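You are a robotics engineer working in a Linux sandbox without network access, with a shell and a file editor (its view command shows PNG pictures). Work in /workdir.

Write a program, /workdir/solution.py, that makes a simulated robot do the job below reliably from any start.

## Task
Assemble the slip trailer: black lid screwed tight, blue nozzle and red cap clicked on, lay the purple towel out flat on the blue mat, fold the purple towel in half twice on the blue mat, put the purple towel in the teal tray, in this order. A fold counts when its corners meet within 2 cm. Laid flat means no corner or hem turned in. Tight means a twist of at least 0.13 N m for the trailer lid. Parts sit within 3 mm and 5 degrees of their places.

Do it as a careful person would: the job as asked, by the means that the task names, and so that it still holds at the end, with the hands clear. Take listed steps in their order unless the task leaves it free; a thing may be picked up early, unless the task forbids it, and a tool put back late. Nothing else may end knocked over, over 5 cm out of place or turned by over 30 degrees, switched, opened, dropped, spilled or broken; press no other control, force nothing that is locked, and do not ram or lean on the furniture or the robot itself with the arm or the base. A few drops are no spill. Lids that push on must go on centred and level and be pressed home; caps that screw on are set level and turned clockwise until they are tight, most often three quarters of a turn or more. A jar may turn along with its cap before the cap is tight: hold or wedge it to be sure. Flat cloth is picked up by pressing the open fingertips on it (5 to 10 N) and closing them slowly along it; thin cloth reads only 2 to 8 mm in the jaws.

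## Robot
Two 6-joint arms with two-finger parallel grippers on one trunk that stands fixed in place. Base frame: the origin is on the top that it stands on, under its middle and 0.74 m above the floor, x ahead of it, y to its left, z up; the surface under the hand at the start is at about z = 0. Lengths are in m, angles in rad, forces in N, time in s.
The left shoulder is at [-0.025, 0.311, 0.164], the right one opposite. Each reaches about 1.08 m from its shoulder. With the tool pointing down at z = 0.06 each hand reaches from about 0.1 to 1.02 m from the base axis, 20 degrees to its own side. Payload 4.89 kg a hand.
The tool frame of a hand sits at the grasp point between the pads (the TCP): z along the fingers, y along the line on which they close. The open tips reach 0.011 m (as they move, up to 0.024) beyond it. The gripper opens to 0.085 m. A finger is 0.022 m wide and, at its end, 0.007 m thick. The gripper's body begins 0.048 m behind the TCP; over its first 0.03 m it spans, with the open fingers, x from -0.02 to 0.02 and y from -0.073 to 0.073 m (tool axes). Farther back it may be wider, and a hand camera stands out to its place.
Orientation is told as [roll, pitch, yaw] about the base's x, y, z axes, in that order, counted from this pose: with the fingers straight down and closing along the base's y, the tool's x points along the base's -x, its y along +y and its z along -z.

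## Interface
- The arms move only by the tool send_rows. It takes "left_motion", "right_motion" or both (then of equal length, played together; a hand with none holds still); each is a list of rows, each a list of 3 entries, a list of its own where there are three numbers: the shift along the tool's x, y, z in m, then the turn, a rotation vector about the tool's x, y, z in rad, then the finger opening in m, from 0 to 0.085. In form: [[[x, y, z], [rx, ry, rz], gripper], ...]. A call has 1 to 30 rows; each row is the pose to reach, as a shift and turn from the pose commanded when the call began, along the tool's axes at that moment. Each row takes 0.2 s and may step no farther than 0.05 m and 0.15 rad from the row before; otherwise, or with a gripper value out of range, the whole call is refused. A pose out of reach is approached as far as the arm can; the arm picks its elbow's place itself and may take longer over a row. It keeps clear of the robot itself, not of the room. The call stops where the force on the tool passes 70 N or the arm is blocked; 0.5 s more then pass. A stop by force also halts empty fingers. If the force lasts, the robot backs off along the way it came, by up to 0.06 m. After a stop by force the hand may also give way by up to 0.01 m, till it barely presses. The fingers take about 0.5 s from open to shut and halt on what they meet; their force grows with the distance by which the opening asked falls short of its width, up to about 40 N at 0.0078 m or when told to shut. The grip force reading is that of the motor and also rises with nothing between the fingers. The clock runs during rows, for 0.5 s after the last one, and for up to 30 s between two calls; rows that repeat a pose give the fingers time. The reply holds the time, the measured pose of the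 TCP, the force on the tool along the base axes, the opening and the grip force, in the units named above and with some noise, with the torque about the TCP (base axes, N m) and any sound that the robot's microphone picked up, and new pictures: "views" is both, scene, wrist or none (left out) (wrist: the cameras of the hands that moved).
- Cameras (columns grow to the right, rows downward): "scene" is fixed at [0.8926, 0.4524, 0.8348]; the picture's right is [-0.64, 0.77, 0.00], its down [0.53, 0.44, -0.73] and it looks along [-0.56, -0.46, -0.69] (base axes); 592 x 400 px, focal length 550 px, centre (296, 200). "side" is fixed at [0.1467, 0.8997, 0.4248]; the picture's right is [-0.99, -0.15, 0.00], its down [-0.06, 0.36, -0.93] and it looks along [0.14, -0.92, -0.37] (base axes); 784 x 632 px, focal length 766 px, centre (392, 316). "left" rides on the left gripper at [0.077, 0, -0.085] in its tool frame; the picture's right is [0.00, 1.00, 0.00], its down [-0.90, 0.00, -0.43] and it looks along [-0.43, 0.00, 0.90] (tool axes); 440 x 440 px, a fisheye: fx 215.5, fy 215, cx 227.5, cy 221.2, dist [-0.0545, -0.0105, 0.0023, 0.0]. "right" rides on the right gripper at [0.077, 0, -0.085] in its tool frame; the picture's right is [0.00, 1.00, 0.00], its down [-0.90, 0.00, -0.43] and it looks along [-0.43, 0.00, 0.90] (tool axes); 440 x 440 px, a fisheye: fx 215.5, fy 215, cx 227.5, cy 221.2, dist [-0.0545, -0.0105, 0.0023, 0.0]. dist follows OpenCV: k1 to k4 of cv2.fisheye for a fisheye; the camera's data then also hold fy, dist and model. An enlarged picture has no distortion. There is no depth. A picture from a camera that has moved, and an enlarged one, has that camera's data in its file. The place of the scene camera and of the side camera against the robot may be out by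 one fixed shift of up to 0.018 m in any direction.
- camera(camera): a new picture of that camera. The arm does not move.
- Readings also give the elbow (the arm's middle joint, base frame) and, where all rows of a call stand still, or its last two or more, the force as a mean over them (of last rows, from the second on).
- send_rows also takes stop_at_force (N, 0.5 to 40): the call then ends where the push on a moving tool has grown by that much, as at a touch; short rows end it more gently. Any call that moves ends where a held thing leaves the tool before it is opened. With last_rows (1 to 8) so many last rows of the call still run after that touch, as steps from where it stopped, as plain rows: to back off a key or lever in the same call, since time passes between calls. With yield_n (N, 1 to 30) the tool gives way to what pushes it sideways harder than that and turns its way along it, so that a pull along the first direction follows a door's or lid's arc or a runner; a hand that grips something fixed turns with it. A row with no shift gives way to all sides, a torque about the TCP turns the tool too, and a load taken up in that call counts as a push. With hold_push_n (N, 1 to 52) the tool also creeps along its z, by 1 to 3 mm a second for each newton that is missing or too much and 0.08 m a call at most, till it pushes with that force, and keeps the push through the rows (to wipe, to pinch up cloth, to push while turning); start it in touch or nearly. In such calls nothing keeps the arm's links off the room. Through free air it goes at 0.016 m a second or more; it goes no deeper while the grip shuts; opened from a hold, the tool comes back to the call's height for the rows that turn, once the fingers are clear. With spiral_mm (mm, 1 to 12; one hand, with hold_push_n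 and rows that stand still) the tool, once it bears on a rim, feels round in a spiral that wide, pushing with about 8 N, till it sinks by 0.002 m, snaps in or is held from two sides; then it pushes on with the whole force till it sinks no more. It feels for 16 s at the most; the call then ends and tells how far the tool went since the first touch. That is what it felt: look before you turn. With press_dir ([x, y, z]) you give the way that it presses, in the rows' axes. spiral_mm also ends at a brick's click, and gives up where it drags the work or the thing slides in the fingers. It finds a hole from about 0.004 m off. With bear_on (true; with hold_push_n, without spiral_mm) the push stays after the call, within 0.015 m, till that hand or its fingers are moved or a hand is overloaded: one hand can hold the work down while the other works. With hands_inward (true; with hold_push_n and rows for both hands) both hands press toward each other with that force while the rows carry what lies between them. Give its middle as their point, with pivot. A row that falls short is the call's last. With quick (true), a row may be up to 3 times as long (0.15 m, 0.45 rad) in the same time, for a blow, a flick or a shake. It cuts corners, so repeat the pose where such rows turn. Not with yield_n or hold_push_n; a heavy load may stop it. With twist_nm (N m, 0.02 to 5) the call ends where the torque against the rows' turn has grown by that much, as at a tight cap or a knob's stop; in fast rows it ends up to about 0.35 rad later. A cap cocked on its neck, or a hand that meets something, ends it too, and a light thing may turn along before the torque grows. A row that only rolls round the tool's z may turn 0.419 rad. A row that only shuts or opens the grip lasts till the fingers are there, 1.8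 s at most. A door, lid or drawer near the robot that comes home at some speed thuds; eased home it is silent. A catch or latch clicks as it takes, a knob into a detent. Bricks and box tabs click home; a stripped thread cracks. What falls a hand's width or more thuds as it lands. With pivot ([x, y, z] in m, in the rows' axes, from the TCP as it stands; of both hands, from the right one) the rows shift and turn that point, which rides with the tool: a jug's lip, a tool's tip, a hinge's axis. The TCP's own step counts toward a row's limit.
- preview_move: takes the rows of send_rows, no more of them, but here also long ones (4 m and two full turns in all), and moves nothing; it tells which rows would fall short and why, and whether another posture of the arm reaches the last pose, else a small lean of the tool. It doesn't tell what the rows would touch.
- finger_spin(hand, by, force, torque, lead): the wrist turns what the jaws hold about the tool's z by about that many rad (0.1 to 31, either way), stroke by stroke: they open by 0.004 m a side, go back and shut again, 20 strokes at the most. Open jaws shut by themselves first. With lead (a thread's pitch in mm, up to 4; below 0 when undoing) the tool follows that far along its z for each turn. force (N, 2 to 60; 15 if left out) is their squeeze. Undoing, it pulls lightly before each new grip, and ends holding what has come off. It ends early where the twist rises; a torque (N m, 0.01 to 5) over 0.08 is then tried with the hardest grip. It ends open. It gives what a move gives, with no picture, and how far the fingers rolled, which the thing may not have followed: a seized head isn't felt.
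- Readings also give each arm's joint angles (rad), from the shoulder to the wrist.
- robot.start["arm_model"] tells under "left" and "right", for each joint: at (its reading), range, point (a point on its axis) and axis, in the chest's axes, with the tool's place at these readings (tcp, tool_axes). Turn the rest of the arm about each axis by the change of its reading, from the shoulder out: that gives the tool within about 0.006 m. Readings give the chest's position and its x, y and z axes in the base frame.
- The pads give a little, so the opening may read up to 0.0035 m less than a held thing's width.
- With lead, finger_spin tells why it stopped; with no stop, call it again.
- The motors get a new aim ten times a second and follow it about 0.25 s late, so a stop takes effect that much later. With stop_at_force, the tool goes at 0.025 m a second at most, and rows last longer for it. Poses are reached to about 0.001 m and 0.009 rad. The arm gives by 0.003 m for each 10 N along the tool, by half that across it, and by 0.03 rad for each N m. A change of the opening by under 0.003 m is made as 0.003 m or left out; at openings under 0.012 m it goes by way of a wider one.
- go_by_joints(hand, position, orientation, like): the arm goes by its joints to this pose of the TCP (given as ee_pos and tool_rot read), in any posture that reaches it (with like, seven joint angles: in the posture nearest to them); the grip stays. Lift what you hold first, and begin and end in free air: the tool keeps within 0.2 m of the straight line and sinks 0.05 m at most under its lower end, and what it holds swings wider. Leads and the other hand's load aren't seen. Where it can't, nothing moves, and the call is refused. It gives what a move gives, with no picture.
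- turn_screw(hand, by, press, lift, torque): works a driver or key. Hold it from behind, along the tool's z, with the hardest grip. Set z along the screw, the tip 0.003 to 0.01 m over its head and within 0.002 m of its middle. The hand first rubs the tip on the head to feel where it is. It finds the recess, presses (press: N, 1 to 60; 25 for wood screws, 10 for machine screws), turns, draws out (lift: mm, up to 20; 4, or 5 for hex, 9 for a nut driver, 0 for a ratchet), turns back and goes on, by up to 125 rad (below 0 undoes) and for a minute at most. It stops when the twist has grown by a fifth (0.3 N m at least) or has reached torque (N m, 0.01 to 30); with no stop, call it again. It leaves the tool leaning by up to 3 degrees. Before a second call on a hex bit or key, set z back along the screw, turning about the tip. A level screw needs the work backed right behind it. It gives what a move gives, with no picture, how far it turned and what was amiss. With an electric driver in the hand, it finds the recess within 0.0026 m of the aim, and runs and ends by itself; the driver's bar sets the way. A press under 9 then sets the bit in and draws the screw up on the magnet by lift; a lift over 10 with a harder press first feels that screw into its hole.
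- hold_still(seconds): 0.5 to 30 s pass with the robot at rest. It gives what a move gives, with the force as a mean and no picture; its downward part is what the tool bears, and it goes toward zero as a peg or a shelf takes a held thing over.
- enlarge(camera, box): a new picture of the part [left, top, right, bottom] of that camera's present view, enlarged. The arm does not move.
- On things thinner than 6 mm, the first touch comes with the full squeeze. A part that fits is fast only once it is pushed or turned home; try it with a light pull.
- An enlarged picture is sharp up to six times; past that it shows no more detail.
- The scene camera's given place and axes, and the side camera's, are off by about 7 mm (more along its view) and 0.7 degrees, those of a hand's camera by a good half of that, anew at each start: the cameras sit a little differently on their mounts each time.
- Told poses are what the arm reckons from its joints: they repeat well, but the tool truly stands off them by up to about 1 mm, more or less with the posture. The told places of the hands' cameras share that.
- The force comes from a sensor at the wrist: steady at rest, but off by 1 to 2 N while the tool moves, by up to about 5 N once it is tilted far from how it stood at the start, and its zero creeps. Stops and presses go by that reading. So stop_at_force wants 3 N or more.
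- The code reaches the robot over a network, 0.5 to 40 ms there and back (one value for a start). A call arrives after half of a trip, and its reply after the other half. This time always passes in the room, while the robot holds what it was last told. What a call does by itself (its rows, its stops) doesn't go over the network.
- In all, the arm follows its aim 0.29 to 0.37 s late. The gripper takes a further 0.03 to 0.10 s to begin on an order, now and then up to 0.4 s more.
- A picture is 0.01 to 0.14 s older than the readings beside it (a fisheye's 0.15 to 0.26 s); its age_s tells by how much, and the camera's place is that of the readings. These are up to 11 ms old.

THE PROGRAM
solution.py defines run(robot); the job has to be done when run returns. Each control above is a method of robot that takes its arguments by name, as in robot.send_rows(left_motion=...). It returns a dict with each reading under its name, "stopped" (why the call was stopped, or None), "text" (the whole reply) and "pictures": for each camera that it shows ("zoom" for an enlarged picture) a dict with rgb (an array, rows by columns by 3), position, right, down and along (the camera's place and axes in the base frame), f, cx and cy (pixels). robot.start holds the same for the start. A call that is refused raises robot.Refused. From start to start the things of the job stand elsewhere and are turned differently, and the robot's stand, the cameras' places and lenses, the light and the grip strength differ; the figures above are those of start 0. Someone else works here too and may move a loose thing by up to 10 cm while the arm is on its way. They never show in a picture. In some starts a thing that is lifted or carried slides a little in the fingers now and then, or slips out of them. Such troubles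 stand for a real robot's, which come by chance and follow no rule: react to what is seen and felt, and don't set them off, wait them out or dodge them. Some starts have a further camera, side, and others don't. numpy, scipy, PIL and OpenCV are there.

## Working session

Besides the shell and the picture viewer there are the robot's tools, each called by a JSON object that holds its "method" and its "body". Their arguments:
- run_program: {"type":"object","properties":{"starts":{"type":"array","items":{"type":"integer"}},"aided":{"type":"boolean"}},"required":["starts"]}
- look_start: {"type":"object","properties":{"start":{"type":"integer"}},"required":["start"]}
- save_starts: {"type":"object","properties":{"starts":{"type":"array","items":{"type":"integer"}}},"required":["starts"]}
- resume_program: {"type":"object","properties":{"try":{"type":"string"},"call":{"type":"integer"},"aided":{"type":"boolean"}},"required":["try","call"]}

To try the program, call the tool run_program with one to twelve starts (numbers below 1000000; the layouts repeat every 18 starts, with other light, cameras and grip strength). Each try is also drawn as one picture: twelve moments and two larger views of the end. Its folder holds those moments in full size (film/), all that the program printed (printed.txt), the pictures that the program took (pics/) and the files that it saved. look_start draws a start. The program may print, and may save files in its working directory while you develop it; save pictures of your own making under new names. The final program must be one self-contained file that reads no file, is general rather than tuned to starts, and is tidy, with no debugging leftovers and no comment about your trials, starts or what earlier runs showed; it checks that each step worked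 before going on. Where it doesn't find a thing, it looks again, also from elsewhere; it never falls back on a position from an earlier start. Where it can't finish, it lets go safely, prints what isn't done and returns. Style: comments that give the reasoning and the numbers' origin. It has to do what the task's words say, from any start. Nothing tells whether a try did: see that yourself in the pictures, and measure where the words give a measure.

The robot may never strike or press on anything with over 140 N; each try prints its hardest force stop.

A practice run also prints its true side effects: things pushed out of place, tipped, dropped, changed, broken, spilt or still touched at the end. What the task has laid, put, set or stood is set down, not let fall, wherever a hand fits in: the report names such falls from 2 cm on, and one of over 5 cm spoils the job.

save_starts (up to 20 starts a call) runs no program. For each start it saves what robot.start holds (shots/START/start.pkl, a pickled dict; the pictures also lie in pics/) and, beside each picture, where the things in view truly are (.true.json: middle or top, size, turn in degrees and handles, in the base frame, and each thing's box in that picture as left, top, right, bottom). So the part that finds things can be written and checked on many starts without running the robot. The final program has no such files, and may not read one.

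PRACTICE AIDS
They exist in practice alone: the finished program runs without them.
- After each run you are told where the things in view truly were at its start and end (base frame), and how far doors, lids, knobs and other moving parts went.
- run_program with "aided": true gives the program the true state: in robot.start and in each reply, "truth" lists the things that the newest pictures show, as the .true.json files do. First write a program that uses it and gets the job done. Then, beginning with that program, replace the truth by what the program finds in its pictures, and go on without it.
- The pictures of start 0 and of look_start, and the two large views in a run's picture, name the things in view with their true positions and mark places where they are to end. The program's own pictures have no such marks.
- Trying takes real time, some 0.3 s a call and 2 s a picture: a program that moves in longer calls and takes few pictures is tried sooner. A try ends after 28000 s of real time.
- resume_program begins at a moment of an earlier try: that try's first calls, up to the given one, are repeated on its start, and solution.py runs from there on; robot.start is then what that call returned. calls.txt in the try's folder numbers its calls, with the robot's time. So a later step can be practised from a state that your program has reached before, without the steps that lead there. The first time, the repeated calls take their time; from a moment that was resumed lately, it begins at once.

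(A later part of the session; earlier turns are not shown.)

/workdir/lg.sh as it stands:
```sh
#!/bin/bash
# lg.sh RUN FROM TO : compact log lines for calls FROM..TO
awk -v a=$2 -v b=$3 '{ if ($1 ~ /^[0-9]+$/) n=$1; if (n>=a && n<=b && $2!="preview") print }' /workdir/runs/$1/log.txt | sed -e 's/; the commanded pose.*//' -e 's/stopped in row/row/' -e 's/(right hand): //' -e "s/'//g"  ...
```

{"method": "run_program", "body": {"starts": [108,109,110,111,112,113,114,115,116,117,118,119], "aided": true}}

```text
start 108: the program ran to its end; ended at 983 s after 458 calls; force stops 0; side effects: none; picture: runs/077_start108/film.png
truly, at the start (base frame, m): slip trailer bottle middle [0.543, -0.162, 0.042], turned 14.0 degrees; trailer lid middle [0.409, -0.198, 0.013], turned -108.0 degrees; trailer nozzle middle [0.233, -0.135, 0.007], turned -75.0 degrees; nozzle cap middle [0.278, -0.233, 0.008], turned 59.0 degrees; purple towel middle [0.3, 0.172, 0.021], its own corners [[0.219, 0.154, 0.003], [0.323, 0.248, 0.004], [0.432, 0.155, 0.003], [0.239, 0.074, 0.003]], 29% lying open; blue mat top [0.42, 0.125, 0.0], turned -90.0 degrees; teal tray top [0.489, -0.382, 0.004], turned -85.0 degrees; teal tray middle [0.489, -0.382, 0.02], turned 5.0 degrees; clay pat middle [0.86, -0.2, 0.134], turned -79.0 degrees; round sponge middle [0.87, -0.46, 0.134]; clay pat middle [0.86, -0.275, 0.134], turned -79.0 degrees
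truly, at the end (base frame, m): slip trailer bottle middle [0.543, -0.162, 0.042], turned 14.0 degrees; trailer lid middle [0.409, -0.198, 0.013], turned -108.0 degrees; trailer nozzle middle [0.233, -0.135, 0.007], turned -75.0 degrees; nozzle cap middle [0.278, -0.233, 0.008], turned 59.0 degrees; purple towel middle [0.421, 0.257, 0.016], its own corners [[0.331, 0.296, 0.003], [0.43, 0.339, 0.003], [0.439, 0.111, 0.027], [0.494, 0.113, 0.003]], 35% lying open; blue mat top [0.42, 0.125, 0.0], turned -90.0 degrees; teal tray top [0.459, -0.389, 0.004], turned -86.0 degrees; folded orange t-shirt middle [0.351, 0.55, 0.031], turned -89.0 degrees; teal tray middle [0.459, -0.389, 0.02], turned 4.0 degrees; folded orange t-shirt middle [0.35, 0.542, 0.01], turned -91.0 degrees; orange t-shirt middle [0.655, 0.575, 0.036], its own corners (two of the hem, then the upper outer ends) [[0.585, 0.573, 0.006], [0.647, 0.574, 0.006], [0.685, 0.479, 0.005], [0.598, 0.655, 0.009]], the middle of its top edge [0.74, 0.577, 0.007], 19% lying open; shirt basket middle [0.65, 0.57, 0.03], turned -90.0 degrees
truly, parts that move: clay scale tare button slides from 0 (shut) to 2 (open) mm: -0 at the start, -0 to -0 on the way, -0 at the end
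VARIANT last {'towel': 1, 'tries': 3, 'n': 3, 'vary': {'cpos': [40, 57, 75], 'lroll': [0, 0.4], 'deep': [0, 6], 'twist': [0.12, 0.18]}}
Mishap: again.
Mishap: again.
Mishap: no corner of the towel was found.
Not done (no corner of the towel was found): lay the towel out, fold it twice and put it in the tray

start 109: the program ran to its end; ended at 844 s after 409 calls; force stops 0; side effects: none; picture: runs/077_start109/film.png
truly, at the start (base frame, m): slip trailer bottle middle [0.511, -0.189, 0.042], turned -31.0 degrees; trailer lid middle [0.213, -0.176, 0.013], turned -91.0 degrees; trailer nozzle middle [0.337, -0.223, 0.007], turned -31.0 degrees; nozzle cap middle [0.248, -0.225, 0.008], turned 94.0 degrees; purple towel middle [0.25, 0.172, 0.021], its own corners [[0.169, 0.154, 0.003], [0.273, 0.248, 0.004], [0.382, 0.155, 0.003], [0.189, 0.074, 0.003]], 29% lying open; blue mat top [0.37, 0.125, 0.0], turned -90.0 degrees; teal tray top [0.42, -0.414, 0.004], turned -75.0 degrees; teal tray middle [0.42, -0.414, 0.02], turned 15.0 degrees; round sponge middle [0.82, -0.46, 0.134]; clay pat middle [0.81, -0.2, 0.134], turned -79.0 degrees; clay pat middle [0.81, -0.35, 0.134], turned -81.0 degrees
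truly, at the end (base frame, m): slip trailer bottle middle [0.511, -0.189, 0.042], turned -31.0 degrees; trailer lid middle [0.213, -0.176, 0.013], turned -91.0 degrees; trailer nozzle middle [0.337, -0.223, 0.007], turned -31.0 degrees; nozzle cap middle [0.248, -0.225, 0.008], turned 94.0 degrees; purple towel middle [0.378, -0.422, 0.016], its own corners [[0.483, -0.461, 0.012], [0.488, -0.448, 0.007], [0.487, -0.448, 0.028], [0.486, -0.466, 0.018]], 28% lying open; blue mat top [0.37, 0.125, 0.0], turned -90.0 degrees; teal tray top [0.404, -0.419, 0.004], turned -75.0 degrees; folded orange t-shirt middle [0.301, 0.55, 0.031], turned -89.0 degrees; teal tray middle [0.404, -0.419, 0.02], turned 15.0 degrees; folded orange t-shirt middle [0.3, 0.542, 0.01], turned -91.0 degrees; orange t-shirt middle [0.605, 0.575, 0.036], its own corners (two of the hem, then the upper outer ends) [[0.535, 0.573, 0.006], [0.597, 0.574, 0.006], [0.635, 0.479, 0.005], [0.548, 0.655, 0.009]], the middle of its top edge [0.69, 0.577, 0.007], 19% lying open; shirt basket middle [0.6, 0.57, 0.03], turned -90.0 degrees; round sponge middle [0.82, -0.46, 0.134]; clay pat middle [0.81, -0.35, 0.134], turned -81.0 degrees
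truly, parts that move: clay scale tare button slides from 0 (shut) to 2 (open) mm: -0 at the start, -0 to -0 on the way, -0 at the end
VARIANT last {'towel': 1, 'tries': 3, 'n': 3, 'vary': {'cpos': [40, 57, 75], 'lroll': [0, 0.4], 'deep': [0, 6], 'twist': [0.12, 0.18]}}
Mishap: again.
Mishap: the left hand has no hold of the towel.
Done.

start 110: the program ran to its end; ended at 757 s after 368 calls; force stops 0; side effects: none; picture: runs/077_start110/film.png
truly, at the start (base frame, m): slip trailer bottle middle [0.579, -0.176, 0.042], turned -90.0 degrees; trailer lid middle [0.358, -0.207, 0.013], turned -66.0 degrees; trailer nozzle middle [0.222, -0.265, 0.007], turned 170.0 degrees; nozzle cap middle [0.487, -0.168, 0.008], turned 136.0 degrees; purple towel middle [0.3, 0.172, 0.021], its own corners [[0.219, 0.154, 0.003], [0.323, 0.248, 0.004], [0.432, 0.155, 0.003], [0.239, 0.074, 0.003]], 29% lying open; blue mat top [0.42, 0.125, 0.0], turned -90.0 degrees; teal tray top [0.451, -0.405, 0.004], turned -76.0 degrees; teal tray middle [0.451, -0.405, 0.02], turned 14.0 degrees; round sponge middle [0.87, -0.46, 0.134]; clay pat middle [0.86, -0.35, 0.134], turned -81.0 degrees
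truly, at the end (base frame, m): slip trailer bottle middle [0.579, -0.176, 0.042], turned -90.0 degrees; trailer lid middle [0.358, -0.207, 0.013], turned -66.0 degrees; trailer nozzle middle [0.222, -0.265, 0.007], turned 170.0 degrees; nozzle cap middle [0.487, -0.168, 0.008], turned 136.0 degrees; purple towel middle [0.401, -0.429, 0.015], its own corners [[0.508, -0.447, 0.03], [0.514, -0.465, 0.02], [0.512, -0.46, 0.012], [0.506, -0.454, 0.007]], 28% lying open; blue mat top [0.42, 0.125, 0.0], turned -90.0 degrees; teal tray top [0.432, -0.412, 0.004], turned -77.0 degrees; folded orange t-shirt middle [0.351, 0.55, 0.031], turned -89.0 degrees; teal tray middle [0.432, -0.412, 0.02], turned 13.0 degrees; folded orange t-shirt middle [0.35, 0.542, 0.01], turned -91.0 degrees; orange t-shirt middle [0.655, 0.575, 0.036], its own corners (two of the hem, then the upper outer ends) [[0.585, 0.573, 0.006], [0.647, 0.574, 0.006], [0.685, 0.479, 0.005], [0.598, 0.655, 0.009]], the middle of its top edge [0.74, 0.577, 0.007], 19% lying open; shirt basket middle [0.65, 0.57, 0.03], turned -90.0 degrees
truly, parts that move: clay scale tare button slides from 0 (shut) to 2 (open) mm: -0 at the start, -0 to -0 on the way, -0 at the end
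VARIANT last {'towel': 1, 'tries': 3, 'n': 3, 'vary': {'cpos': [40, 57, 75], 'lroll': [0, 0.4], 'deep': [0, 6], 'twist': [0.12, 0.18]}}
Mishap: again.
Mishap: the right hand has no hold of the towel.
Done.

start 111: the program ran to its end; ended at 569 s after 285 calls; force stops 0; side effects: none; picture: runs/077_start111/film.png
truly, at the start (base frame, m): slip trailer bottle middle [0.501, -0.186, 0.042], turned -41.0 degrees; trailer lid middle [0.402, -0.205, 0.013], turned 78.0 degrees; trailer nozzle middle [0.348, -0.168, 0.007], turned 51.0 degrees; nozzle cap middle [0.301, -0.201, 0.008], turned -13.0 degrees; purple towel middle [0.3, 0.172, 0.021], its own corners [[0.219, 0.154, 0.003], [0.323, 0.248, 0.004], [0.432, 0.155, 0.003], [0.239, 0.075, 0.003]], 29% lying open; blue mat top [0.42, 0.125, 0.0], turned -90.0 degrees; teal tray top [0.417, -0.397, 0.004], turned -77.0 degrees; teal tray middle [0.417, -0.397, 0.02], turned 13.0 degrees; round sponge middle [0.87, -0.46, 0.134]; clay pat middle [0.86, -0.35, 0.134], turned -81.0 degrees; clay pat middle [0.86, -0.2, 0.134], turned -79.0 degrees; clay pat middle [0.86, -0.275, 0.134], turned -79.0 degrees
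truly, at the end (base frame, m): slip trailer bottle middle [0.501, -0.186, 0.042], turned -41.0 degrees; trailer lid middle [0.402, -0.205, 0.013], turned 78.0 degrees; trailer nozzle middle [0.348, -0.168, 0.007], turned 51.0 degrees; nozzle cap middle [0.301, -0.201, 0.008], turned -13.0 degrees; purple towel middle [0.524, 0.093, 0.008], its own corners [[0.376, -0.103, 0.012], [0.525, 0.12, 0.003], [0.605, 0.326, 0.003], [0.629, -0.046, 0.003]], 53% lying open; blue mat top [0.42, 0.125, 0.0], turned -90.0 degrees; teal tray top [0.4, -0.406, 0.004], turned -77.0 degrees; folded orange t-shirt middle [0.351, 0.55, 0.031], turned -89.0 degrees; teal tray middle [0.4, -0.406, 0.02], turned 13.0 degrees; folded orange t-shirt middle [0.35, 0.542, 0.01], turned -91.0 degrees; orange t-shirt middle [0.655, 0.575, 0.036], its own corners (two of the hem, then the upper outer ends) [[0.585, 0.573, 0.006], [0.646, 0.574, 0.006], [0.685, 0.479, 0.005], [0.598, 0.656, 0.009]], the middle of its top edge [0.74, 0.577, 0.007], 19% lying open; shirt basket middle [0.65, 0.57, 0.03], turned -90.0 degrees
truly, parts that move: clay scale tare button slides from 0 (shut) to 2 (open) mm: -0 at the start, -0 to -0 on the way, -0 at the end
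VARIANT last {'towel': 1, 'tries': 3, 'n': 3, 'vary': {'cpos': [40, 57, 75], 'lroll': [0, 0.4], 'deep': [0, 6], 'twist': [0.12, 0.18]}}
Mishap: again.
Mishap: the right hand has no hold of the towel.
Mishap: a corner of the towel is not where it should be.
Not done (a corner of the towel is not where it should be): lay the towel out, fold it twice and put it in the tray

start 112: the program ran to its end; ended at 314 s after 164 calls; force stops 0; side effects: none; picture: runs/077_start112/film.png
truly, at the start (base frame, m): slip trailer bottle middle [0.427, -0.225, 0.042], turned -122.0 degrees; trailer lid middle [0.155, -0.22, 0.013], turned -87.0 degrees; trailer nozzle middle [0.309, -0.23, 0.007], turned -28.0 degrees; nozzle cap middle [0.501, -0.227, 0.008], turned 64.0 degrees; purple towel middle [0.25, 0.122, 0.021], its own corners [[0.169, 0.104, 0.003], [0.273, 0.198, 0.004], [0.382, 0.105, 0.003], [0.189, 0.025, 0.003]], 29% lying open; blue mat top [0.37, 0.075, 0.0], turned -90.0 degrees; teal tray top [0.361, -0.447, 0.004], turned -101.0 degrees; teal tray middle [0.361, -0.447, 0.02], turned -11.0 degrees; round sponge middle [0.82, -0.51, 0.134]
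truly, at the end (base frame, m): slip trailer bottle middle [0.427, -0.225, 0.042], turned -122.0 degrees; trailer lid middle [0.155, -0.22, 0.013], turned -87.0 degrees; trailer nozzle middle [0.309, -0.23, 0.007], turned -28.0 degrees; nozzle cap middle [0.501, -0.227, 0.008], turned 64.0 degrees; purple towel middle [0.264, -0.444, 0.029], its own corners [[0.335, -0.515, 0.013], [0.324, -0.54, 0.007], [0.304, -0.543, 0.007], [0.298, -0.491, 0.008]], 23% lying open; blue mat top [0.37, 0.075, 0.0], turned -90.0 degrees; teal tray top [0.361, -0.447, 0.004], turned -101.0 degrees; teal tray middle [0.361, -0.447, 0.02], turned -11.0 degrees; folded orange t-shirt middle [0.301, 0.5, 0.031], turned -89.0 degrees; folded orange t-shirt middle [0.3, 0.492, 0.01], turned -91.0 degrees; orange t-shirt middle [0.605, 0.525, 0.036], its own corners (two of the hem, then the upper outer ends) [[0.535, 0.523, 0.006], [0.596, 0.524, 0.006], [0.635, 0.429, 0.005], [0.548, 0.606, 0.009]], the middle of its top edge [0.69, 0.527, 0.007], 19% lying open; shirt basket middle [0.6, 0.52, 0.03], turned -90.0 degrees
truly, parts that move: clay scale tare button slides from 0 (shut) to 2 (open) mm: -0 at the start, -0 to -0 on the way, -0 at the end
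VARIANT last {'towel': 1, 'tries': 3, 'n': 3, 'vary': {'cpos': [40, 57, 75], 'lroll': [0, 0.4], 'deep': [0, 6], 'twist': [0.12, 0.18]}}
Mishap: a move ended early (stopped in row 20 (right hand): the held thing left the tool; the commanded pose is now the measured one).
Not done (the towel lies where the hand cannot get at it): lay the towel out, fold it twice and put it in the tray

start 113: the program ran to its end; ended at 757 s after 384 calls; force stops 0; side effects: none; picture: runs/077_start113/film.png
truly, at the start (base frame, m): slip trailer bottle middle [0.235, -0.223, 0.042], turned 10.0 degrees; trailer lid middle [0.553, -0.229, 0.013], turned -9.0 degrees; trailer nozzle middle [0.389, -0.249, 0.007], turned -22.0 degrees; nozzle cap middle [0.485, -0.272, 0.008], turned 161.0 degrees; purple towel middle [0.25, 0.122, 0.021], its own corners [[0.169, 0.104, 0.003], [0.273, 0.198, 0.004], [0.382, 0.105, 0.003], [0.189, 0.024, 0.003]], 29% lying open; blue mat top [0.37, 0.075, 0.0], turned -90.0 degrees; teal tray top [0.339, -0.437, 0.004], turned -84.0 degrees; teal tray middle [0.339, -0.437, 0.02], turned 6.0 degrees; round sponge middle [0.82, -0.51, 0.134]; clay pat middle [0.81, -0.25, 0.134], turned -79.0 degrees; clay pat middle [0.81, -0.4, 0.134], turned -81.0 degrees
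truly, at the end (base frame, m): slip trailer bottle middle [0.235, -0.223, 0.042], turned 10.0 degrees; trailer lid middle [0.553, -0.229, 0.013], turned -9.0 degrees; trailer nozzle middle [0.389, -0.249, 0.007], turned -22.0 degrees; nozzle cap middle [0.485, -0.272, 0.008], turned 161.0 degrees; purple towel middle [0.424, -0.005, 0.019], its own corners [[0.518, 0.053, 0.003], [0.461, 0.061, 0.007], [0.499, 0.065, 0.013], [0.513, 0.059, 0.006]], 25% lying open; blue mat top [0.37, 0.075, 0.0], turned -90.0 degrees; teal tray top [0.309, -0.447, 0.004], turned -84.0 degrees; folded orange t-shirt middle [0.301, 0.5, 0.031], turned -89.0 degrees; folded orange t-shirt middle [0.3, 0.492, 0.01], turned -91.0 degrees; teal tray middle [0.309, -0.447, 0.02], turned 6.0 degrees; orange t-shirt middle [0.605, 0.525, 0.036], its own corners (two of the hem, then the upper outer ends) [[0.535, 0.523, 0.006], [0.597, 0.524, 0.006], [0.635, 0.429, 0.005], [0.548, 0.605, 0.009]], the middle of its top edge [0.69, 0.527, 0.007], 19% lying open; shirt basket middle [0.6, 0.52, 0.03], turned -90.0 degrees; round sponge middle [0.82, -0.51, 0.134]; clay pat middle [0.81, -0.4, 0.134], turned -81.0 degrees; clay pat middle [0.81, -0.325, 0.134], turned -79.0 degrees
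truly, parts that move: clay scale tare button slides from 0 (shut) to 2 (open) mm: -0 at the start, -0 to -0 on the way, -0 at the end
VARIANT {'towel': 1, 'tries': 3, 'n': 3, 'vary': {'cpos': [40, 57, 75], 'lroll': [0, 0.4], 'deep': [0, 6], 'twist': [0.12, 0.18]}}
Mishap: again.
Mishap: again.
Mishap: the right hand has no hold of the towel.
Not done (the right hand has no hold of the towel): lay the towel out, fold it twice and put it in the tray

start 114: the program ran to its end; ended at 1070 s after 554 calls; force stops 0; side effects: none; picture: runs/077_start114/film.png
truly, at the start (base frame, m): slip trailer bottle middle [0.625, -0.283, 0.042], turned 106.0 degrees; trailer lid middle [0.452, -0.262, 0.013], turned 144.0 degrees; trailer nozzle middle [0.363, -0.27, 0.007], turned 154.0 degrees; nozzle cap middle [0.515, -0.31, 0.008], turned 6.0 degrees; purple towel middle [0.3, 0.072, 0.021], its own corners [[0.219, 0.054, 0.003], [0.323, 0.148, 0.004], [0.432, 0.055, 0.003], [0.239, -0.026, 0.003]], 29% lying open; blue mat top [0.42, 0.025, 0.0], turned -90.0 degrees; teal tray top [0.343, -0.499, 0.004], turned -71.0 degrees; round sponge middle [0.87, -0.56, 0.134]; clay pat middle [0.86, -0.45, 0.134], turned -81.0 degrees; teal tray middle [0.343, -0.499, 0.02], turned 19.0 degrees; clay pat middle [0.86, -0.375, 0.134], turned -79.0 degrees
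truly, at the end (base frame, m): slip trailer bottle middle [0.625, -0.283, 0.042], turned 106.0 degrees; trailer lid middle [0.452, -0.262, 0.013], turned 144.0 degrees; trailer nozzle middle [0.363, -0.27, 0.007], turned 154.0 degrees; nozzle cap middle [0.515, -0.31, 0.008], turned 6.0 degrees; purple towel middle [0.304, -0.53, 0.015], its own corners [[0.412, -0.532, 0.024], [0.419, -0.551, 0.018], [0.416, -0.547, 0.012], [0.412, -0.544, 0.007]], 27% lying open; blue mat top [0.42, 0.025, 0.0], turned -90.0 degrees; teal tray top [0.328, -0.511, 0.004], turned -70.0 degrees; folded orange t-shirt middle [0.351, 0.45, 0.031], turned -89.0 degrees; teal tray middle [0.328, -0.511, 0.02], turned 20.0 degrees; folded orange t-shirt middle [0.35, 0.442, 0.01], turned -91.0 degrees; orange t-shirt middle [0.655, 0.475, 0.036], its own corners (two of the hem, then the upper outer ends) [[0.585, 0.473, 0.006], [0.647, 0.474, 0.006], [0.685, 0.379, 0.005], [0.598, 0.555, 0.009]], the middle of its top edge [0.74, 0.477, 0.007], 19% lying open; shirt basket middle [0.65, 0.47, 0.03], turned -90.0 degrees
truly, parts that move: clay scale tare button slides from 0 (shut) to 2 (open) mm: -0 at the start, -0 to -0 on the way, -0 at the end
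VARIANT last {'towel': 1, 'tries': 3, 'n': 3, 'vary': {'cpos': [40, 57, 75], 'lroll': [0, 0.4], 'deep': [0, 6], 'twist': [0.12, 0.18]}}
Mishap: again.
Mishap: again.
Done.

start 115: the program ran to its end; ended at 548 s after 256 calls; force stops 0; side effects: none; picture: runs/077_start115/film.png
truly, at the start (base frame, m): slip trailer bottle middle [0.562, -0.212, 0.042], turned -61.0 degrees; trailer lid middle [0.438, -0.245, 0.013], turned -55.0 degrees; trailer nozzle middle [0.335, -0.245, 0.007], turned -90.0 degrees; nozzle cap middle [0.179, -0.233, 0.008], turned -171.0 degrees; purple towel middle [0.3, 0.122, 0.021], its own corners [[0.219, 0.104, 0.003], [0.323, 0.198, 0.004], [0.432, 0.105, 0.003], [0.239, 0.024, 0.003]], 29% lying open; blue mat top [0.42, 0.075, 0.0], turned -90.0 degrees; teal tray top [0.364, -0.431, 0.004], turned -101.0 degrees; teal tray middle [0.364, -0.431, 0.02], turned -11.0 degrees; round sponge middle [0.87, -0.51, 0.134]; clay pat middle [0.86, -0.4, 0.134], turned -81.0 degrees; clay pat middle [0.86, -0.325, 0.134], turned -79.0 degrees
truly, at the end (base frame, m): slip trailer bottle middle [0.562, -0.212, 0.042], turned -61.0 degrees; trailer lid middle [0.438, -0.245, 0.013], turned -55.0 degrees; trailer nozzle middle [0.335, -0.245, 0.007], turned -90.0 degrees; nozzle cap middle [0.179, -0.233, 0.008], turned -171.0 degrees; purple towel middle [0.358, 0.083, 0.023], its own corners [[0.253, 0.03, 0.003], [0.455, 0.043, 0.003], [0.391, 0.071, 0.019], [0.324, 0.1, 0.003]], 25% lying open; blue mat top [0.42, 0.075, 0.0], turned -90.0 degrees; teal tray top [0.347, -0.428, 0.004], turned -102.0 degrees; folded orange t-shirt middle [0.351, 0.5, 0.031], turned -89.0 degrees; teal tray middle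 [0.347, -0.428, 0.02], turned -12.0 degrees; folded orange t-shirt middle [0.35, 0.492, 0.01], turned -91.0 degrees; orange t-shirt middle [0.655, 0.525, 0.036], its own corners (two of the hem, then the upper outer ends) [[0.585, 0.523, 0.006], [0.647, 0.524, 0.006], [0.685, 0.429, 0.005], [0.598, 0.605, 0.009]], the middle of its top edge [0.74, 0.527, 0.007], 19% lying open; shirt basket middle [0.65, 0.52, 0.03], turned -90.0 degrees
truly, parts that move: clay scale tare button slides from 0 (shut) to 2 (open) mm: -0 at the start, -0 to -0 on the way, -0 at the end
VARIANT last {'towel': 1, 'tries': 3, 'n': 3, 'vary': {'cpos': [40, 57, 75], 'lroll': [0, 0.4], 'deep': [0, 6], 'twist': [0.12, 0.18]}}
Mishap: again.
Mishap: the right hand has no hold of the towel.
Mishap: a move ended early (stopped in row 10 (left hand): the held thing left the tool; the commanded pose is now the measured one).
Not done (a move ended early (stopped in row 10 (left hand): the held thing left the tool; the commanded pose is now the measured one)): lay the towel out, fold it twice and put it in the tray

start 116: the program ran to its end; ended at 647 s after 301 calls; force stops 0; side effects: none; picture: runs/077_start116/film.png
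truly, at the start (base frame, m): slip trailer bottle middle [0.584, -0.116, 0.042], turned 92.0 degrees; trailer lid middle [0.16, -0.069, 0.013], turned 109.0 degrees; trailer nozzle middle [0.245, -0.153, 0.007], turned -60.0 degrees; nozzle cap middle [0.453, -0.114, 0.008], turned -153.0 degrees; purple towel middle [0.3, 0.222, 0.021], its own corners [[0.219, 0.204, 0.003], [0.323, 0.298, 0.004], [0.432, 0.205, 0.003], [0.239, 0.124, 0.003]], 29% lying open; blue mat top [0.42, 0.175, 0.0], turned -90.0 degrees; teal tray top [0.527, -0.344, 0.004], turned -116.0 degrees; teal tray middle [0.527, -0.344, 0.02], turned -26.0 degrees; round sponge middle [0.87, -0.41, 0.134]; word stamp middle [0.84, -0.81, 0.149], turned -175.0 degrees; clay pat middle [0.86, -0.3, 0.134], turned -81.0 degrees; word stamp middle [0.892, -0.81, 0.149], turned -175.0 degrees; clay pat middle [0.86, -0.15, 0.134], turned -79.0 degrees
truly, at the end (base frame, m): slip trailer bottle middle [0.584, -0.116, 0.042], turned 92.0 degrees; trailer lid middle [0.16, -0.069, 0.013], turned 109.0 degrees; trailer nozzle middle [0.245, -0.153, 0.007], turned -60.0 degrees; nozzle cap middle [0.453, -0.114, 0.008], turned -153.0 degrees; purple towel middle [0.375, 0.156, 0.026], its own corners [[0.279, 0.142, 0.003], [0.403, 0.218, 0.003], [0.38, 0.094, 0.003], [0.445, 0.148, 0.024]], 21% lying open; blue mat top [0.42, 0.175, 0.0], turned -90.0 degrees; teal tray top [0.507, -0.336, 0.004], turned -116.0 degrees; folded orange t-shirt middle [0.351, 0.6, 0.031], turned -89.0 degrees; folded orange t-shirt middle [0.35, 0.592, 0.01], turned -91.0 degrees; teal tray middle [0.507, -0.336, 0.02], turned -26.0 degrees; shirt basket middle [0.65, 0.62, 0.03], turned -90.0 degrees
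truly, parts that move: clay scale tare button slides from 0 (shut) to 2 (open) mm: -0 at the start, -0 to -0 on the way, -0 at the end; tile press die tray slides from 0 (shut) to 115 (open) mm: 0 at the start, 0 to 0 on the way, 0 at the end
VARIANT last {'towel': 1, 'tries': 3, 'n': 3, 'vary': {'cpos': [40, 57, 75], 'lroll': [0, 0.4], 'deep': [0, 6], 'twist': [0.12, 0.18]}}
Mishap: again.
Mishap: the right hand has no hold of the towel.
Mishap: a move ended early (stopped in row 10 (left hand): the held thing left the tool; the commanded pose is now the measured one).
Not done (a move ended early (stopped in row 10 (left hand): the held thing left the tool; the commanded pose is now the measured one)): lay the towel out, fold it twice and put it in the tray

start 117: the program ran to its end; ended at 948 s after 457 calls; force stops 0; side effects: none; picture: runs/077_start117/film.png
truly, at the start (base frame, m): slip trailer bottle middle [0.577, -0.177, 0.042], turned -120.0 degrees; trailer lid middle [0.484, -0.202, 0.013], turned 88.0 degrees; trailer nozzle middle [0.269, -0.23, 0.007], turned -109.0 degrees; nozzle cap middle [0.358, -0.189, 0.008], turned 177.0 degrees; purple towel middle [0.3, 0.172, 0.021], its own corners [[0.219, 0.154, 0.003], [0.323, 0.248, 0.004], [0.432, 0.155, 0.003], [0.239, 0.074, 0.003]], 29% lying open; blue mat top [0.42, 0.125, 0.0], turned -90.0 degrees; teal tray top [0.41, -0.389, 0.004], turned -88.0 degrees; teal tray middle [0.41, -0.389, 0.02], turned 2.0 degrees; clay pat middle [0.86, -0.2, 0.134], turned -79.0 degrees; round sponge middle [0.87, -0.46, 0.134]; clay pat middle [0.86, -0.275, 0.134], turned -79.0 degrees
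truly, at the end (base frame, m): slip trailer bottle middle [0.577, -0.177, 0.042], turned -120.0 degrees; trailer lid middle [0.484, -0.202, 0.013], turned 88.0 degrees; trailer nozzle middle [0.269, -0.23, 0.007], turned -109.0 degrees; nozzle cap middle [0.358, -0.189, 0.008], turned 177.0 degrees; purple towel middle [0.411, -0.026, 0.021], its own corners [[0.382, 0.027, 0.016], [0.464, -0.017, 0.003], [0.307, 0.018, 0.004], [0.348, 0.022, 0.038]], 23% lying open; blue mat top [0.42, 0.125, 0.0], turned -90.0 degrees; teal tray top [0.381, -0.394, 0.004], turned -88.0 degrees; folded orange t-shirt middle [0.351, 0.55, 0.031], turned -89.0 degrees; folded orange t-shirt middle [0.35, 0.542, 0.01], turned -91.0 degrees; teal tray middle [0.381, -0.394, 0.02], turned 2.0 degrees; orange t-shirt middle [0.655, 0.575, 0.036], its own corners (two of the hem, then the upper outer ends) [[0.585, 0.573, 0.006], [0.647, 0.574, 0.006], [0.685, 0.479, 0.005], [0.598, 0.655, 0.009]], the middle of its top edge [0.74, 0.577, 0.007], 19% lying open; shirt basket middle [0.65, 0.57, 0.03], turned -90.0 degrees
truly, parts that move: clay scale tare button slides from 0 (shut) to 2 (open) mm: -0 at the start, -0 to -0 on the way, -0 at the end
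VARIANT last {'towel': 1, 'tries': 3, 'n': 3, 'vary': {'cpos': [40, 57, 75], 'lroll': [0, 0.4], 'deep': [0, 6], 'twist': [0.12, 0.18]}}
Mishap: again.
Mishap: the towel does not lie within the tray.
Mishap: the left hand has no hold of the towel.
Not done (the left hand has no hold of the towel): lay the towel out, fold it twice and put it in the tray

start 118: the program ran to its end; ended at 1235 s after 593 calls; force stops 0; side effects: none; picture: runs/077_start118/film.png
truly, at the start (base frame, m): slip trailer bottle middle [0.557, -0.267, 0.042], turned -80.0 degrees; trailer lid middle [0.434, -0.293, 0.013], turned -106.0 degrees; trailer nozzle middle [0.37, -0.292, 0.007], turned -89.0 degrees; nozzle cap middle [0.268, -0.334, 0.008], turned -165.0 degrees; purple towel middle [0.25, 0.072, 0.021], its own corners [[0.169, 0.054, 0.003], [0.273, 0.148, 0.004], [0.382, 0.055, 0.003], [0.189, -0.025, 0.003]], 29% lying open; blue mat top [0.37, 0.025, 0.0], turned -90.0 degrees; teal tray top [0.316, -0.5, 0.004], turned -97.0 degrees; teal tray middle [0.316, -0.5, 0.02], turned -7.0 degrees; clay pat middle [0.81, -0.3, 0.134], turned -79.0 degrees; clay pat middle [0.81, -0.375, 0.134], turned -79.0 degrees
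truly, at the end (base frame, m): slip trailer bottle middle [0.557, -0.267, 0.042], turned -80.0 degrees; trailer lid middle [0.434, -0.293, 0.013], turned -106.0 degrees; trailer nozzle middle [0.37, -0.292, 0.007], turned -89.0 degrees; nozzle cap middle [0.268, -0.334, 0.008], turned -165.0 degrees; purple towel middle [0.269, -0.48, 0.016], its own corners [[0.353, -0.549, 0.027], [0.346, -0.566, 0.014], [0.351, -0.56, 0.011], [0.357, -0.551, 0.007]], 27% lying open; blue mat top [0.37, 0.025, 0.0], turned -90.0 degrees; teal tray top [0.297, -0.5, 0.004], turned -97.0 degrees; folded orange t-shirt middle [0.301, 0.45, 0.031], turned -89.0 degrees; teal tray middle [0.297, -0.5, 0.02], turned -7.0 degrees; folded orange t-shirt middle [0.3, 0.442, 0.01], turned -91.0 degrees; orange t-shirt middle [0.605, 0.475, 0.036], its own corners (two of the hem, then the upper outer ends) [[0.535, 0.473, 0.006], [0.596, 0.474, 0.006], [0.635, 0.379, 0.005], [0.548, 0.556, 0.009]], the middle of its top edge [0.69, 0.477, 0.007], 19% lying open; shirt basket middle [0.6, 0.47, 0.03], turned -90.0 degrees; clay pat middle [0.81, -0.45, 0.134], turned -81.0 degrees; round sponge middle [0.82, -0.56, 0.134]; clay pat middle [0.81, -0.375, 0.134], turned -79.0 degrees
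truly, parts that move: clay scale tare button slides from 0 (shut) to 2 (open) mm: -0 at the start, -0 to -0 on the way, -0 at the end
VARIANT last {'towel': 1, 'tries': 3, 'n': 3, 'vary': {'cpos': [40, 57, 75], 'lroll': [0, 0.4], 'deep': [0, 6], 'twist': [0.12, 0.18]}}
Mishap: again.
Mishap: again.
Done.

start 119: the program ran to its end; ended at 721 s after 352 calls; force stops 0; side effects: none; picture: runs/077_start119/film.png
truly, at the start (base frame, m): slip trailer bottle middle [0.305, -0.176, 0.042], turned -87.0 degrees; trailer lid middle [0.515, -0.187, 0.013], turned -126.0 degrees; trailer nozzle middle [0.214, -0.283, 0.007], turned -98.0 degrees; nozzle cap middle [0.462, -0.167, 0.008], turned 176.0 degrees; purple towel middle [0.3, 0.172, 0.021], its own corners [[0.219, 0.154, 0.003], [0.323, 0.248, 0.004], [0.432, 0.155, 0.003], [0.239, 0.075, 0.003]], 29% lying open; blue mat top [0.42, 0.125, 0.0], turned -90.0 degrees; teal tray top [0.499, -0.397, 0.004], turned -87.0 degrees; teal tray middle [0.499, -0.397, 0.02], turned 3.0 degrees; clay pat middle [0.86, -0.2, 0.134], turned -79.0 degrees
truly, at the end (base frame, m): slip trailer bottle middle [0.305, -0.176, 0.042], turned -87.0 degrees; trailer lid middle [0.515, -0.187, 0.013], turned -126.0 degrees; trailer nozzle middle [0.214, -0.283, 0.007], turned -98.0 degrees; nozzle cap middle [0.462, -0.167, 0.008], turned 176.0 degrees; purple towel middle [0.533, 0.078, 0.009], its own corners [[0.379, -0.115, 0.015], [0.543, 0.101, 0.008], [0.582, 0.329, 0.01], [0.618, -0.06, 0.003]], 51% lying open; blue mat top [0.42, 0.125, 0.0], turned -90.0 degrees; teal tray top [0.484, -0.401, 0.004], turned -87.0 degrees; folded orange t-shirt middle [0.351, 0.55, 0.031], turned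 -89.0 degrees; teal tray middle [0.484, -0.401, 0.02], turned 3.0 degrees; folded orange t-shirt middle [0.35, 0.542, 0.01], turned -91.0 degrees; orange t-shirt middle [0.655, 0.575, 0.036], its own corners (two of the hem, then the upper outer ends) [[0.585, 0.573, 0.006], [0.646, 0.574, 0.006], [0.685, 0.479, 0.005], [0.598, 0.656, 0.009]], the middle of its top edge [0.74, 0.577, 0.007], 19% lying open; shirt basket middle [0.65, 0.57, 0.03], turned -90.0 degrees
truly, parts that move: clay scale tare button slides from 0 (shut) to 2 (open) mm: -0 at the start, -0 to -0 on the way, -0 at the end
VARIANT last {'towel': 1, 'tries': 3, 'n': 3, 'vary': {'cpos': [40, 57, 75], 'lroll': [0, 0.4], 'deep': [0, 6], 'twist': [0.12, 0.18]}}
Mishap: again.
Mishap: a corner of the towel is not where it should be.
Mishap: a corner of the towel is not where it should be.
Not done (a corner of the towel is not where it should be): lay the towel out, fold it twice and put it in the tray
```

```bash
cd /workdir; python3 an_cyc.py 077 | cut -c1-210; for s in 108 109 110 111 113 114 115 116 117 118 119; do echo -n "$s: "; grep -E "^(CYCLE|TOOK|TRAIL|RETIP|PEAK|TROUBLE)" runs/077_start$s/log.txt | sed -E 's/^CYCLE ([0-9]).*/\n  C\1/; s/^TRAIL.* (0\.[0-9]{3})[0-9]*$/T\1/; s/^TOOK (.)[a-z]* /\1/; s/^RETIP.*/re/; s/^PEAK.* (0\.[0-9]{3})[0-9]*$/P\1/; s/^TROUBLE.*/!/' | tr '\n' ' '; echo; done
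```

```text
108.0 57,0,6,0.12 t1 st15.4,20.0 i0123 o0.99 k18 |g43,43 s14 ov-4,5 |13,13,-3/6,9,10=16 |11,6,-9/3,8,9=21 L177 end@172 again
108.1 40,0,6,0.12 t1 st16.4,19.5 i2301 o0.99 k9 |g43,43 s8 ov3,1 |9,12,-4/1,3,-1=16 |6,7,-12/1,4,0=20 L177 end@337 again
108.2 40,0.4,0,0.12 t4 L177 flat@453 no corner of the towel was found
109.0 75,0,6,0.12 t1 st15.0,17.4 i0123 o0.99 k13 |g44,44 s10 ov-9,-6 |8,13,-2/-5,-7,-1=16 |9,14,-3/-2,-2,7=19 L172 end@171 again
109.1 57,0,6,0.18 t2 L168 flat@246 the left hand has no hold of the towel
109.2 75,0,0,0.12 t2 st15.0,17.4 i2301 o0.97 k9 |g44,44 s10 ov-2,-3 |11,15,0/-3,-7,-2=17 |11,17,0/-8,-6,-1=18 L172 
110.0 57,0.4,0,0.18 t1 st15.4,19.5 i0123 o0.98 k14 |g44,44 s10 ov-3,5 |9,13,-3/6,5,8=16 |5,9,-10/6,7,9=19 L172 end@173 again
110.1 57,0,6,0.12 t0 L187 flat@193 the right hand has no hold of the towel
110.2 40,0,6,0.18 t2 st13.0,19.5 i0123 o1.00 k16 |g44,44 s10 ov5,8 |11,14,1/8,10,2=17 |7,13,-6/4,5,4=19 L172 
111.0 57,0.4,6,0.18 t1 st16.4,18.5 i0123 o0.98 k14 |g45,45 s10 ov-9,-3 |10,14,-4/-2,-7,0=19 |5,7,-13/3,5,14=22 L168 end@173 again
111.1 75,0.4,6,0.18 t0 flat@189 the right hand has no hold of the towel
111.2 75,0.4,0,0.12 t2 flat@281 a corner of the towel is not where it should be
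112.0 57,0.4,0,0.18 t1 st13.0,None i0123 o0.99 k13 |g44,44 s12 ov-4,-3 |11,14,0/-3,0,-1=14 L172 tray@153 a move ended early (stopped in row 20 (right hand): the held thing left the tool; the commanded pose is n
112.1 75,0,6,0.12 t0 flat@164 the towel lies where the hand cannot get at it
113.0 40,0,6,0.12 t1 st16.4,20.0 i0123 o0.98 k11 |g44,44 s10 ov-7,-2 |8,15,-2/-1,-5,1=18 |4,7,-14/3,2,4=21 L173 end@171 again
113.1 75,0,6,0.18 t1 st17.0,18.5 i2301 o0.97 k8 |g44,48 s9 ov-5,-5 |7,16,-1/-5,-5,-1=17 |3,12,-7/2,3,11=21 L161 end@362 again
113.2 75,0,6,0.12 t0 L162 flat@380 the right hand has no hold of the towel
114.0 75,0,0,0.12 t1 st17.0,18.0 i0123 o0.99 k17 |g44,44 s10 ov-5,-2 |10,19,2/-1,-4,-5=19 |7,18,0/-1,-7,-5=19 L168 end@171 again
114.1 57,0.4,6,0.12 t1 st14.4,20.4 i2301 o0.98 k9 |g160 s8 ov6,5 |5,11,-3/4,8,3=15 |6,10,-10/3,11,11=19 L168 end@364 again
114.2 40,0,0,0.18 t1 st16.0,21.4 i0123 o0.96 k7 |g44,44 s10 ov-5,-1 |9,17,2/-1,1,1=17 |4,9,-11/3,4,4=20 L172 
115.0 75,0.4,0,0.12 t1 st17.0,19.0 i0123 o0.99 k15 |g44,40 s10 ov-2,-1 |11,16,-1/0,-4,-2=17 |12,16,-2/-7,-4,4=19 L168 end@172 again
115.1 40,0,6,0.18 t0 L156 flat@190 the right hand has no hold of the towel
115.2 75,0,0,0.12 t2 flat@252 a move ended early (stopped in row 10 (left hand): the held thing left the tool; the commanded pose is now the measured one)
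116.0 75,0,0,0.18 t1 st16.0,17.0 i0123 o0.99 k13 |g39,39 s13 ov-6,-2 |13,15,-2/-2,-3,-4=17 |11,14,-4/-2,1,3=17 L165 end@172 again
116.1 75,0,0,0.12 t0 L140 flat@190 the right hand has no hold of the towel
116.2 75,0.4,6,0.18 t3 flat@297 a move ended early (stopped in row 10 (left hand): the held thing left the tool; the commanded pose is now the measured one)
117.0 57,0,6,0.12 t1 st16.4,21.4 i0123 o0.98 k17 |g42,42 s12 ov-2,-2 |12,16,0/-1,-7,-3=17 |7,12,-8/3,1,3=20 L171 end@171 again
117.1 75,0.4,6,0.18 t3 st15.0,None i2301 o0.97 k8 |g133 s9 ov-5,-6 |8,15,0/-5,-5,-3=16 |37,40,26/0,11,14=42 L141 tray@378 the towel does not lie within the tray
117.2 40,0.4,0,0.12 t2 L171 flat@453 the left hand has no hold of the towel
118.0 75,0.4,6,0.18 t1 st15.4,17.4 i0123 o0.98 k14 |g44,44 s10 ov-11,1 |9,15,0/1,-6,2=17 |10,16,-3/-6,-5,10=24 L167 end@173 again
118.1 57,0.4,6,0.18 t3 st16.4,22.0 i2301 o0.98 k6 |g156 s8 ov4,10 |6,9,-5/11,14,10=17 |6,8,-13/1,10,11=22 L165 end@376 again
118.2 75,0.4,0,0.18 t3 st16.0,18.5 i0123 o1.00 k4 |g165 s9 ov1,-2 |8,15,-1/-1,0,-12=20 |10,16,-2/-5,-9,-4=19 L167 
119.0 40,0.4,0,0.18 t1 st15.4,21.0 i0123 o0.98 k11 |g43,43 s12 ov7,5 |12,14,-3/5,8,5=17 |5,6,-16/12,16,15=22 L171 end@189 again
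119.1 57,0.4,0,0.12 t2 L165 flat@297 a corner of the towel is not where it should be
119.2 75,0,0,0.18 t1 flat@348 a corner of the towel is not where it should be
108:    C0 l0.0041 T0.456 r0.0043 P0.385 !    C1 l0.0041 T0.430 r0.0043 P0.386 !    C2 l0.0075 T0.287 l0.0043 T0.293 l0.0133 T0.283 l0.0049 T0.293 ! 
109:    C0 l0.004 T0.446 r0.004 P0.383 !    C1 l0.008 T0.281 l0.0072 T0.243 l0.0044 !    C2 l0.0076 T0.257 l0.0044 T0.456 r0.0048 P0.381 
110:    C0 l0.0044 T0.460 r0.0044 P0.387 !    C1 !    C2 l0.0068 T0.414 l0.0039 T0.448 r0.006 P0.367 
111:    C0 l0.0035 T0.458 r0.0045 P0.384 !    C1 !    C2 l0.0077 T0.347 l0.0032 T0.462 r0.004 P0.397 ! 
113:    C0 l0.0039 T0.460 r0.0039 P0.388 !    C1 l0.0064 T0.424 r0.0048 P0.380 !    C2 ! 
114:    C0 l0.004 T0.461 r0.0044 P0.385 !    C1 l0.0076 T0.433 r0.0044 P0.378 !    C2 l0.0044 T0.425 r0.004 P0.388 
115:    C0 l0.0052 T0.459 r0.0044 P0.385 !    C1 !    C2 l0.0076 T0.277 l0.004 T0.320 l0.0048 ! 
116:    C0 l0.0045 T0.459 r0.0045 P0.386 !    C1 !    C2 l0.0053 T0.273 l0.0053 T0.326 re re l0.0036 T0.422 l0.0031 ! 
117:    C0 l0.0034 T0.458 r0.0046 P0.381 !    C1 l0.0034 T0.415 l0.0034 T0.419 l0.0046 T0.436 r0.0042 P0.385 !    C2 l0.0087 T0.216 l0.0061 T0.291 l0.0034 ! 
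118:    C0 l0.0044 T0.448 r0.004 P0.386 !    C1 l0.0048 T0.295 l0.0044 T0.271 l0.004 T0.455 r0.004 P0.383 !    C2 l0.0077 T0.298 l0.0053 T0.296 l0.0044 T0.441 r0.0035 P0.380 
119:    C0 l0.0041 T0.431 r0.0043 P0.382 !    C1 l0.0064 T0.418 l0.0041 T0.428 r0.0049 P0.382 !    C2 l0.0043 T0.462 r0.0081 P0.386 ! 
```

```bash
cd /workdir && ./lg.sh 077_start112 144 164 200; ./lg.sh 070_start70 168 178 200; ls runs/077_start112/film; grep -n "" runs/077_start112/calls.txt | sed -n 150,156p | cut -c1-200
```

```text
145 camera {camera: right} tray
146 r t 273.8 [.4139,.0755,.1993] [-.401,-.004,.031] F [-.6,.2,-.6] T [-.06,-.07,.0] gap .0723 .0 
147 r t 274.8 [.4134,.076,.1426] [-.403,-.002,.03] F [-.2,-.1,.0] T [.0,.0,-.01] gap .0723 .1 
148 r t 276.7 [.4145,.0769,.0626] [-.401,-.004,.031] F [-.3,.1,-.2] T [-.04,-.01,-.01] gap .0723 .0 
149 r t 279.3 [.4145,.0768,.0304] [-.4,-.001,.031] F [-.3,-.4,.4] T [.04,.01,-.01] gap .0723 .1 {stop_at_force: 3.0}
    >> ["row 10 the force on the tool changed by as much as was asked
150 r t 283.0 [.4161,.0462,.031] [-.403,-.003,.031] F [-1.5,1.6,6.3] T [-.05,.0,-.04] gap .0179 11.5 {hold_push_n: 10}
PINCH [(.0179,11.5)]
151 r t 286.7 [.4185,-.0576,.1819] [-.4,-.003,.033] F [-.2,.1,-1.2] T [-.04,-.01,-.02] gap .0172 8.5 
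LIFTED .0172 8.5
152 r t 288.6 [.4179,-.0575,.3413] [-.4,-.003,.033] F [-.7,-.7,-1.2] T [.06,-.08,.0] gap .0172 8.4 
153 r t 293.0 [.2472,-.4378,.3412] [-.396,.0,-1.758] F [.4,-.5,-1.3] T [.11,.13,-.03] gap .0156 .2 
    >> [row 20 the held thing left the tool
TROUBLE a move ended early (row 20 the held thing left the tool
155 l t 295.2 [.3817,.5498,.3512] [.003,.004,-.004] F [-.1,-.5,.4] T [.09,-.02,-.01] gap .0395 .0 
156 r t 296.5 [.2472,-.4379,.3412] [-.396,-.002,-1.758] F [1.1,.0,-1.1] T [.03,.19,.0] gap .0395 .0 
157 r t 301.2 [.4502,-.4994,.3299] [.005,.002,-.003] F [-.8,-.2,-.9] T [.02,-.12,.0] gap .0853 .0 
CYCLE 1 {cpos: 75,lroll: 0,deep: 6,twist: .12}
158 l t 305.5 [.4465,.0756,.3147] [.003,.004,-.004] F [-.5,-.1,.5] T [.03,-.08,.01] gap .0848 .1 
160 camera {camera: left} flat
161 l t 31.8 [.3798,.5495,.3502] [.003,.004,-.004] F [-.1,-.6,.6] T [.1,-.02,.0] gap .0848 .2 
162 r t 312.5 [.3695,-.4627,.2147] [.003,.0,-.003] F [-.2,-.7,-.6] T [.12,-.04,.02] gap .0853 .1 
164 camera {camera: right} flat
168 r t 312.8 [.4702,.1277,.058] [-.403,-.002,-.017] F [-.3,.1,.0] T [-.07,-.06,.01] gap .0725 .1 
169 r t 313.9 [.4691,.127,.0591] [-.403,-.002,-.017] F [.0,-.1,-.6] T [-.07,-.03,-.01] gap .0725 .0 
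170 r t 316.3 [.4695,.1271,.0304] [-.401,-.002,-.017] F [-.7,-.6,.0] T [-.05,-.1,.02] gap .0725 .1 {stop_at_force: 3.0}
    >> ["row 9 the force on the tool changed by as much as was asked
171 r t 32.1 [.4686,.0966,.0312] [-.403,-.004,-.017] F [-.1,2.4,6.0] T [-.18,-.11,.03] gap .018 13.6 {hold_push_n: 10}
PINCH [(.018,13.6)]
172 r t 323.8 [.4678,-.0105,.185] [-.4,-.001,-.018] F [-.8,.0,-1.5] T [-.07,-.14,.02] gap .0175 9.0 
LIFTED .0175 9.0
173 r t 325.7 [.4677,-.0102,.3446] [-.4,-.001,-.018] F [-.5,.0,-1.8] T [-.09,-.11,-.01] gap .0175 9.1 
174 r t 332.7 [.219,-.3955,.3433] [-.399,-.005,-1.644] F [-.6,-.4,-1.5] T [.0,.0,-.03] gap .016 .0 
    >> [row 30 the held thing left the tool
TROUBLE a move ended early (row 30 the held thing left the tool
176 l t 335.2 [.3807,.5501,.3504] [.002,.002,-.002] F [.5,-.1,.3] T [.01,.05,-.03] gap .0395 .0 
177 r t 339.7 [.4199,.0242,.3431] [.0,.0,-.003] F [-.4,.3,-.9] T [-.04,-.09,-.01] gap .016 .0 
178 r t 342.6 [.4205,.0244,.0599] [.0,.0,-.003] F [-.9,.3,-.2] T [-.05,-.14,.0] gap .016 .2 
00_0s.png
01_23s.png
02_40s.png
03_65s.png
04_86s.png
05_103s.png
06_124s.png
07_149s.png
08_179s.png
09_226s.png
10_268s.png
11_314s.png
150:150 283.0 s send_rows
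151:151 286.7 s send_rows
152:152 288.6 s send_rows
153:153 293.0 s send_rows
154:154 294.0 s hold_still
155:155 295.2 s send_rows
156:156 296.5 s send_rows
```

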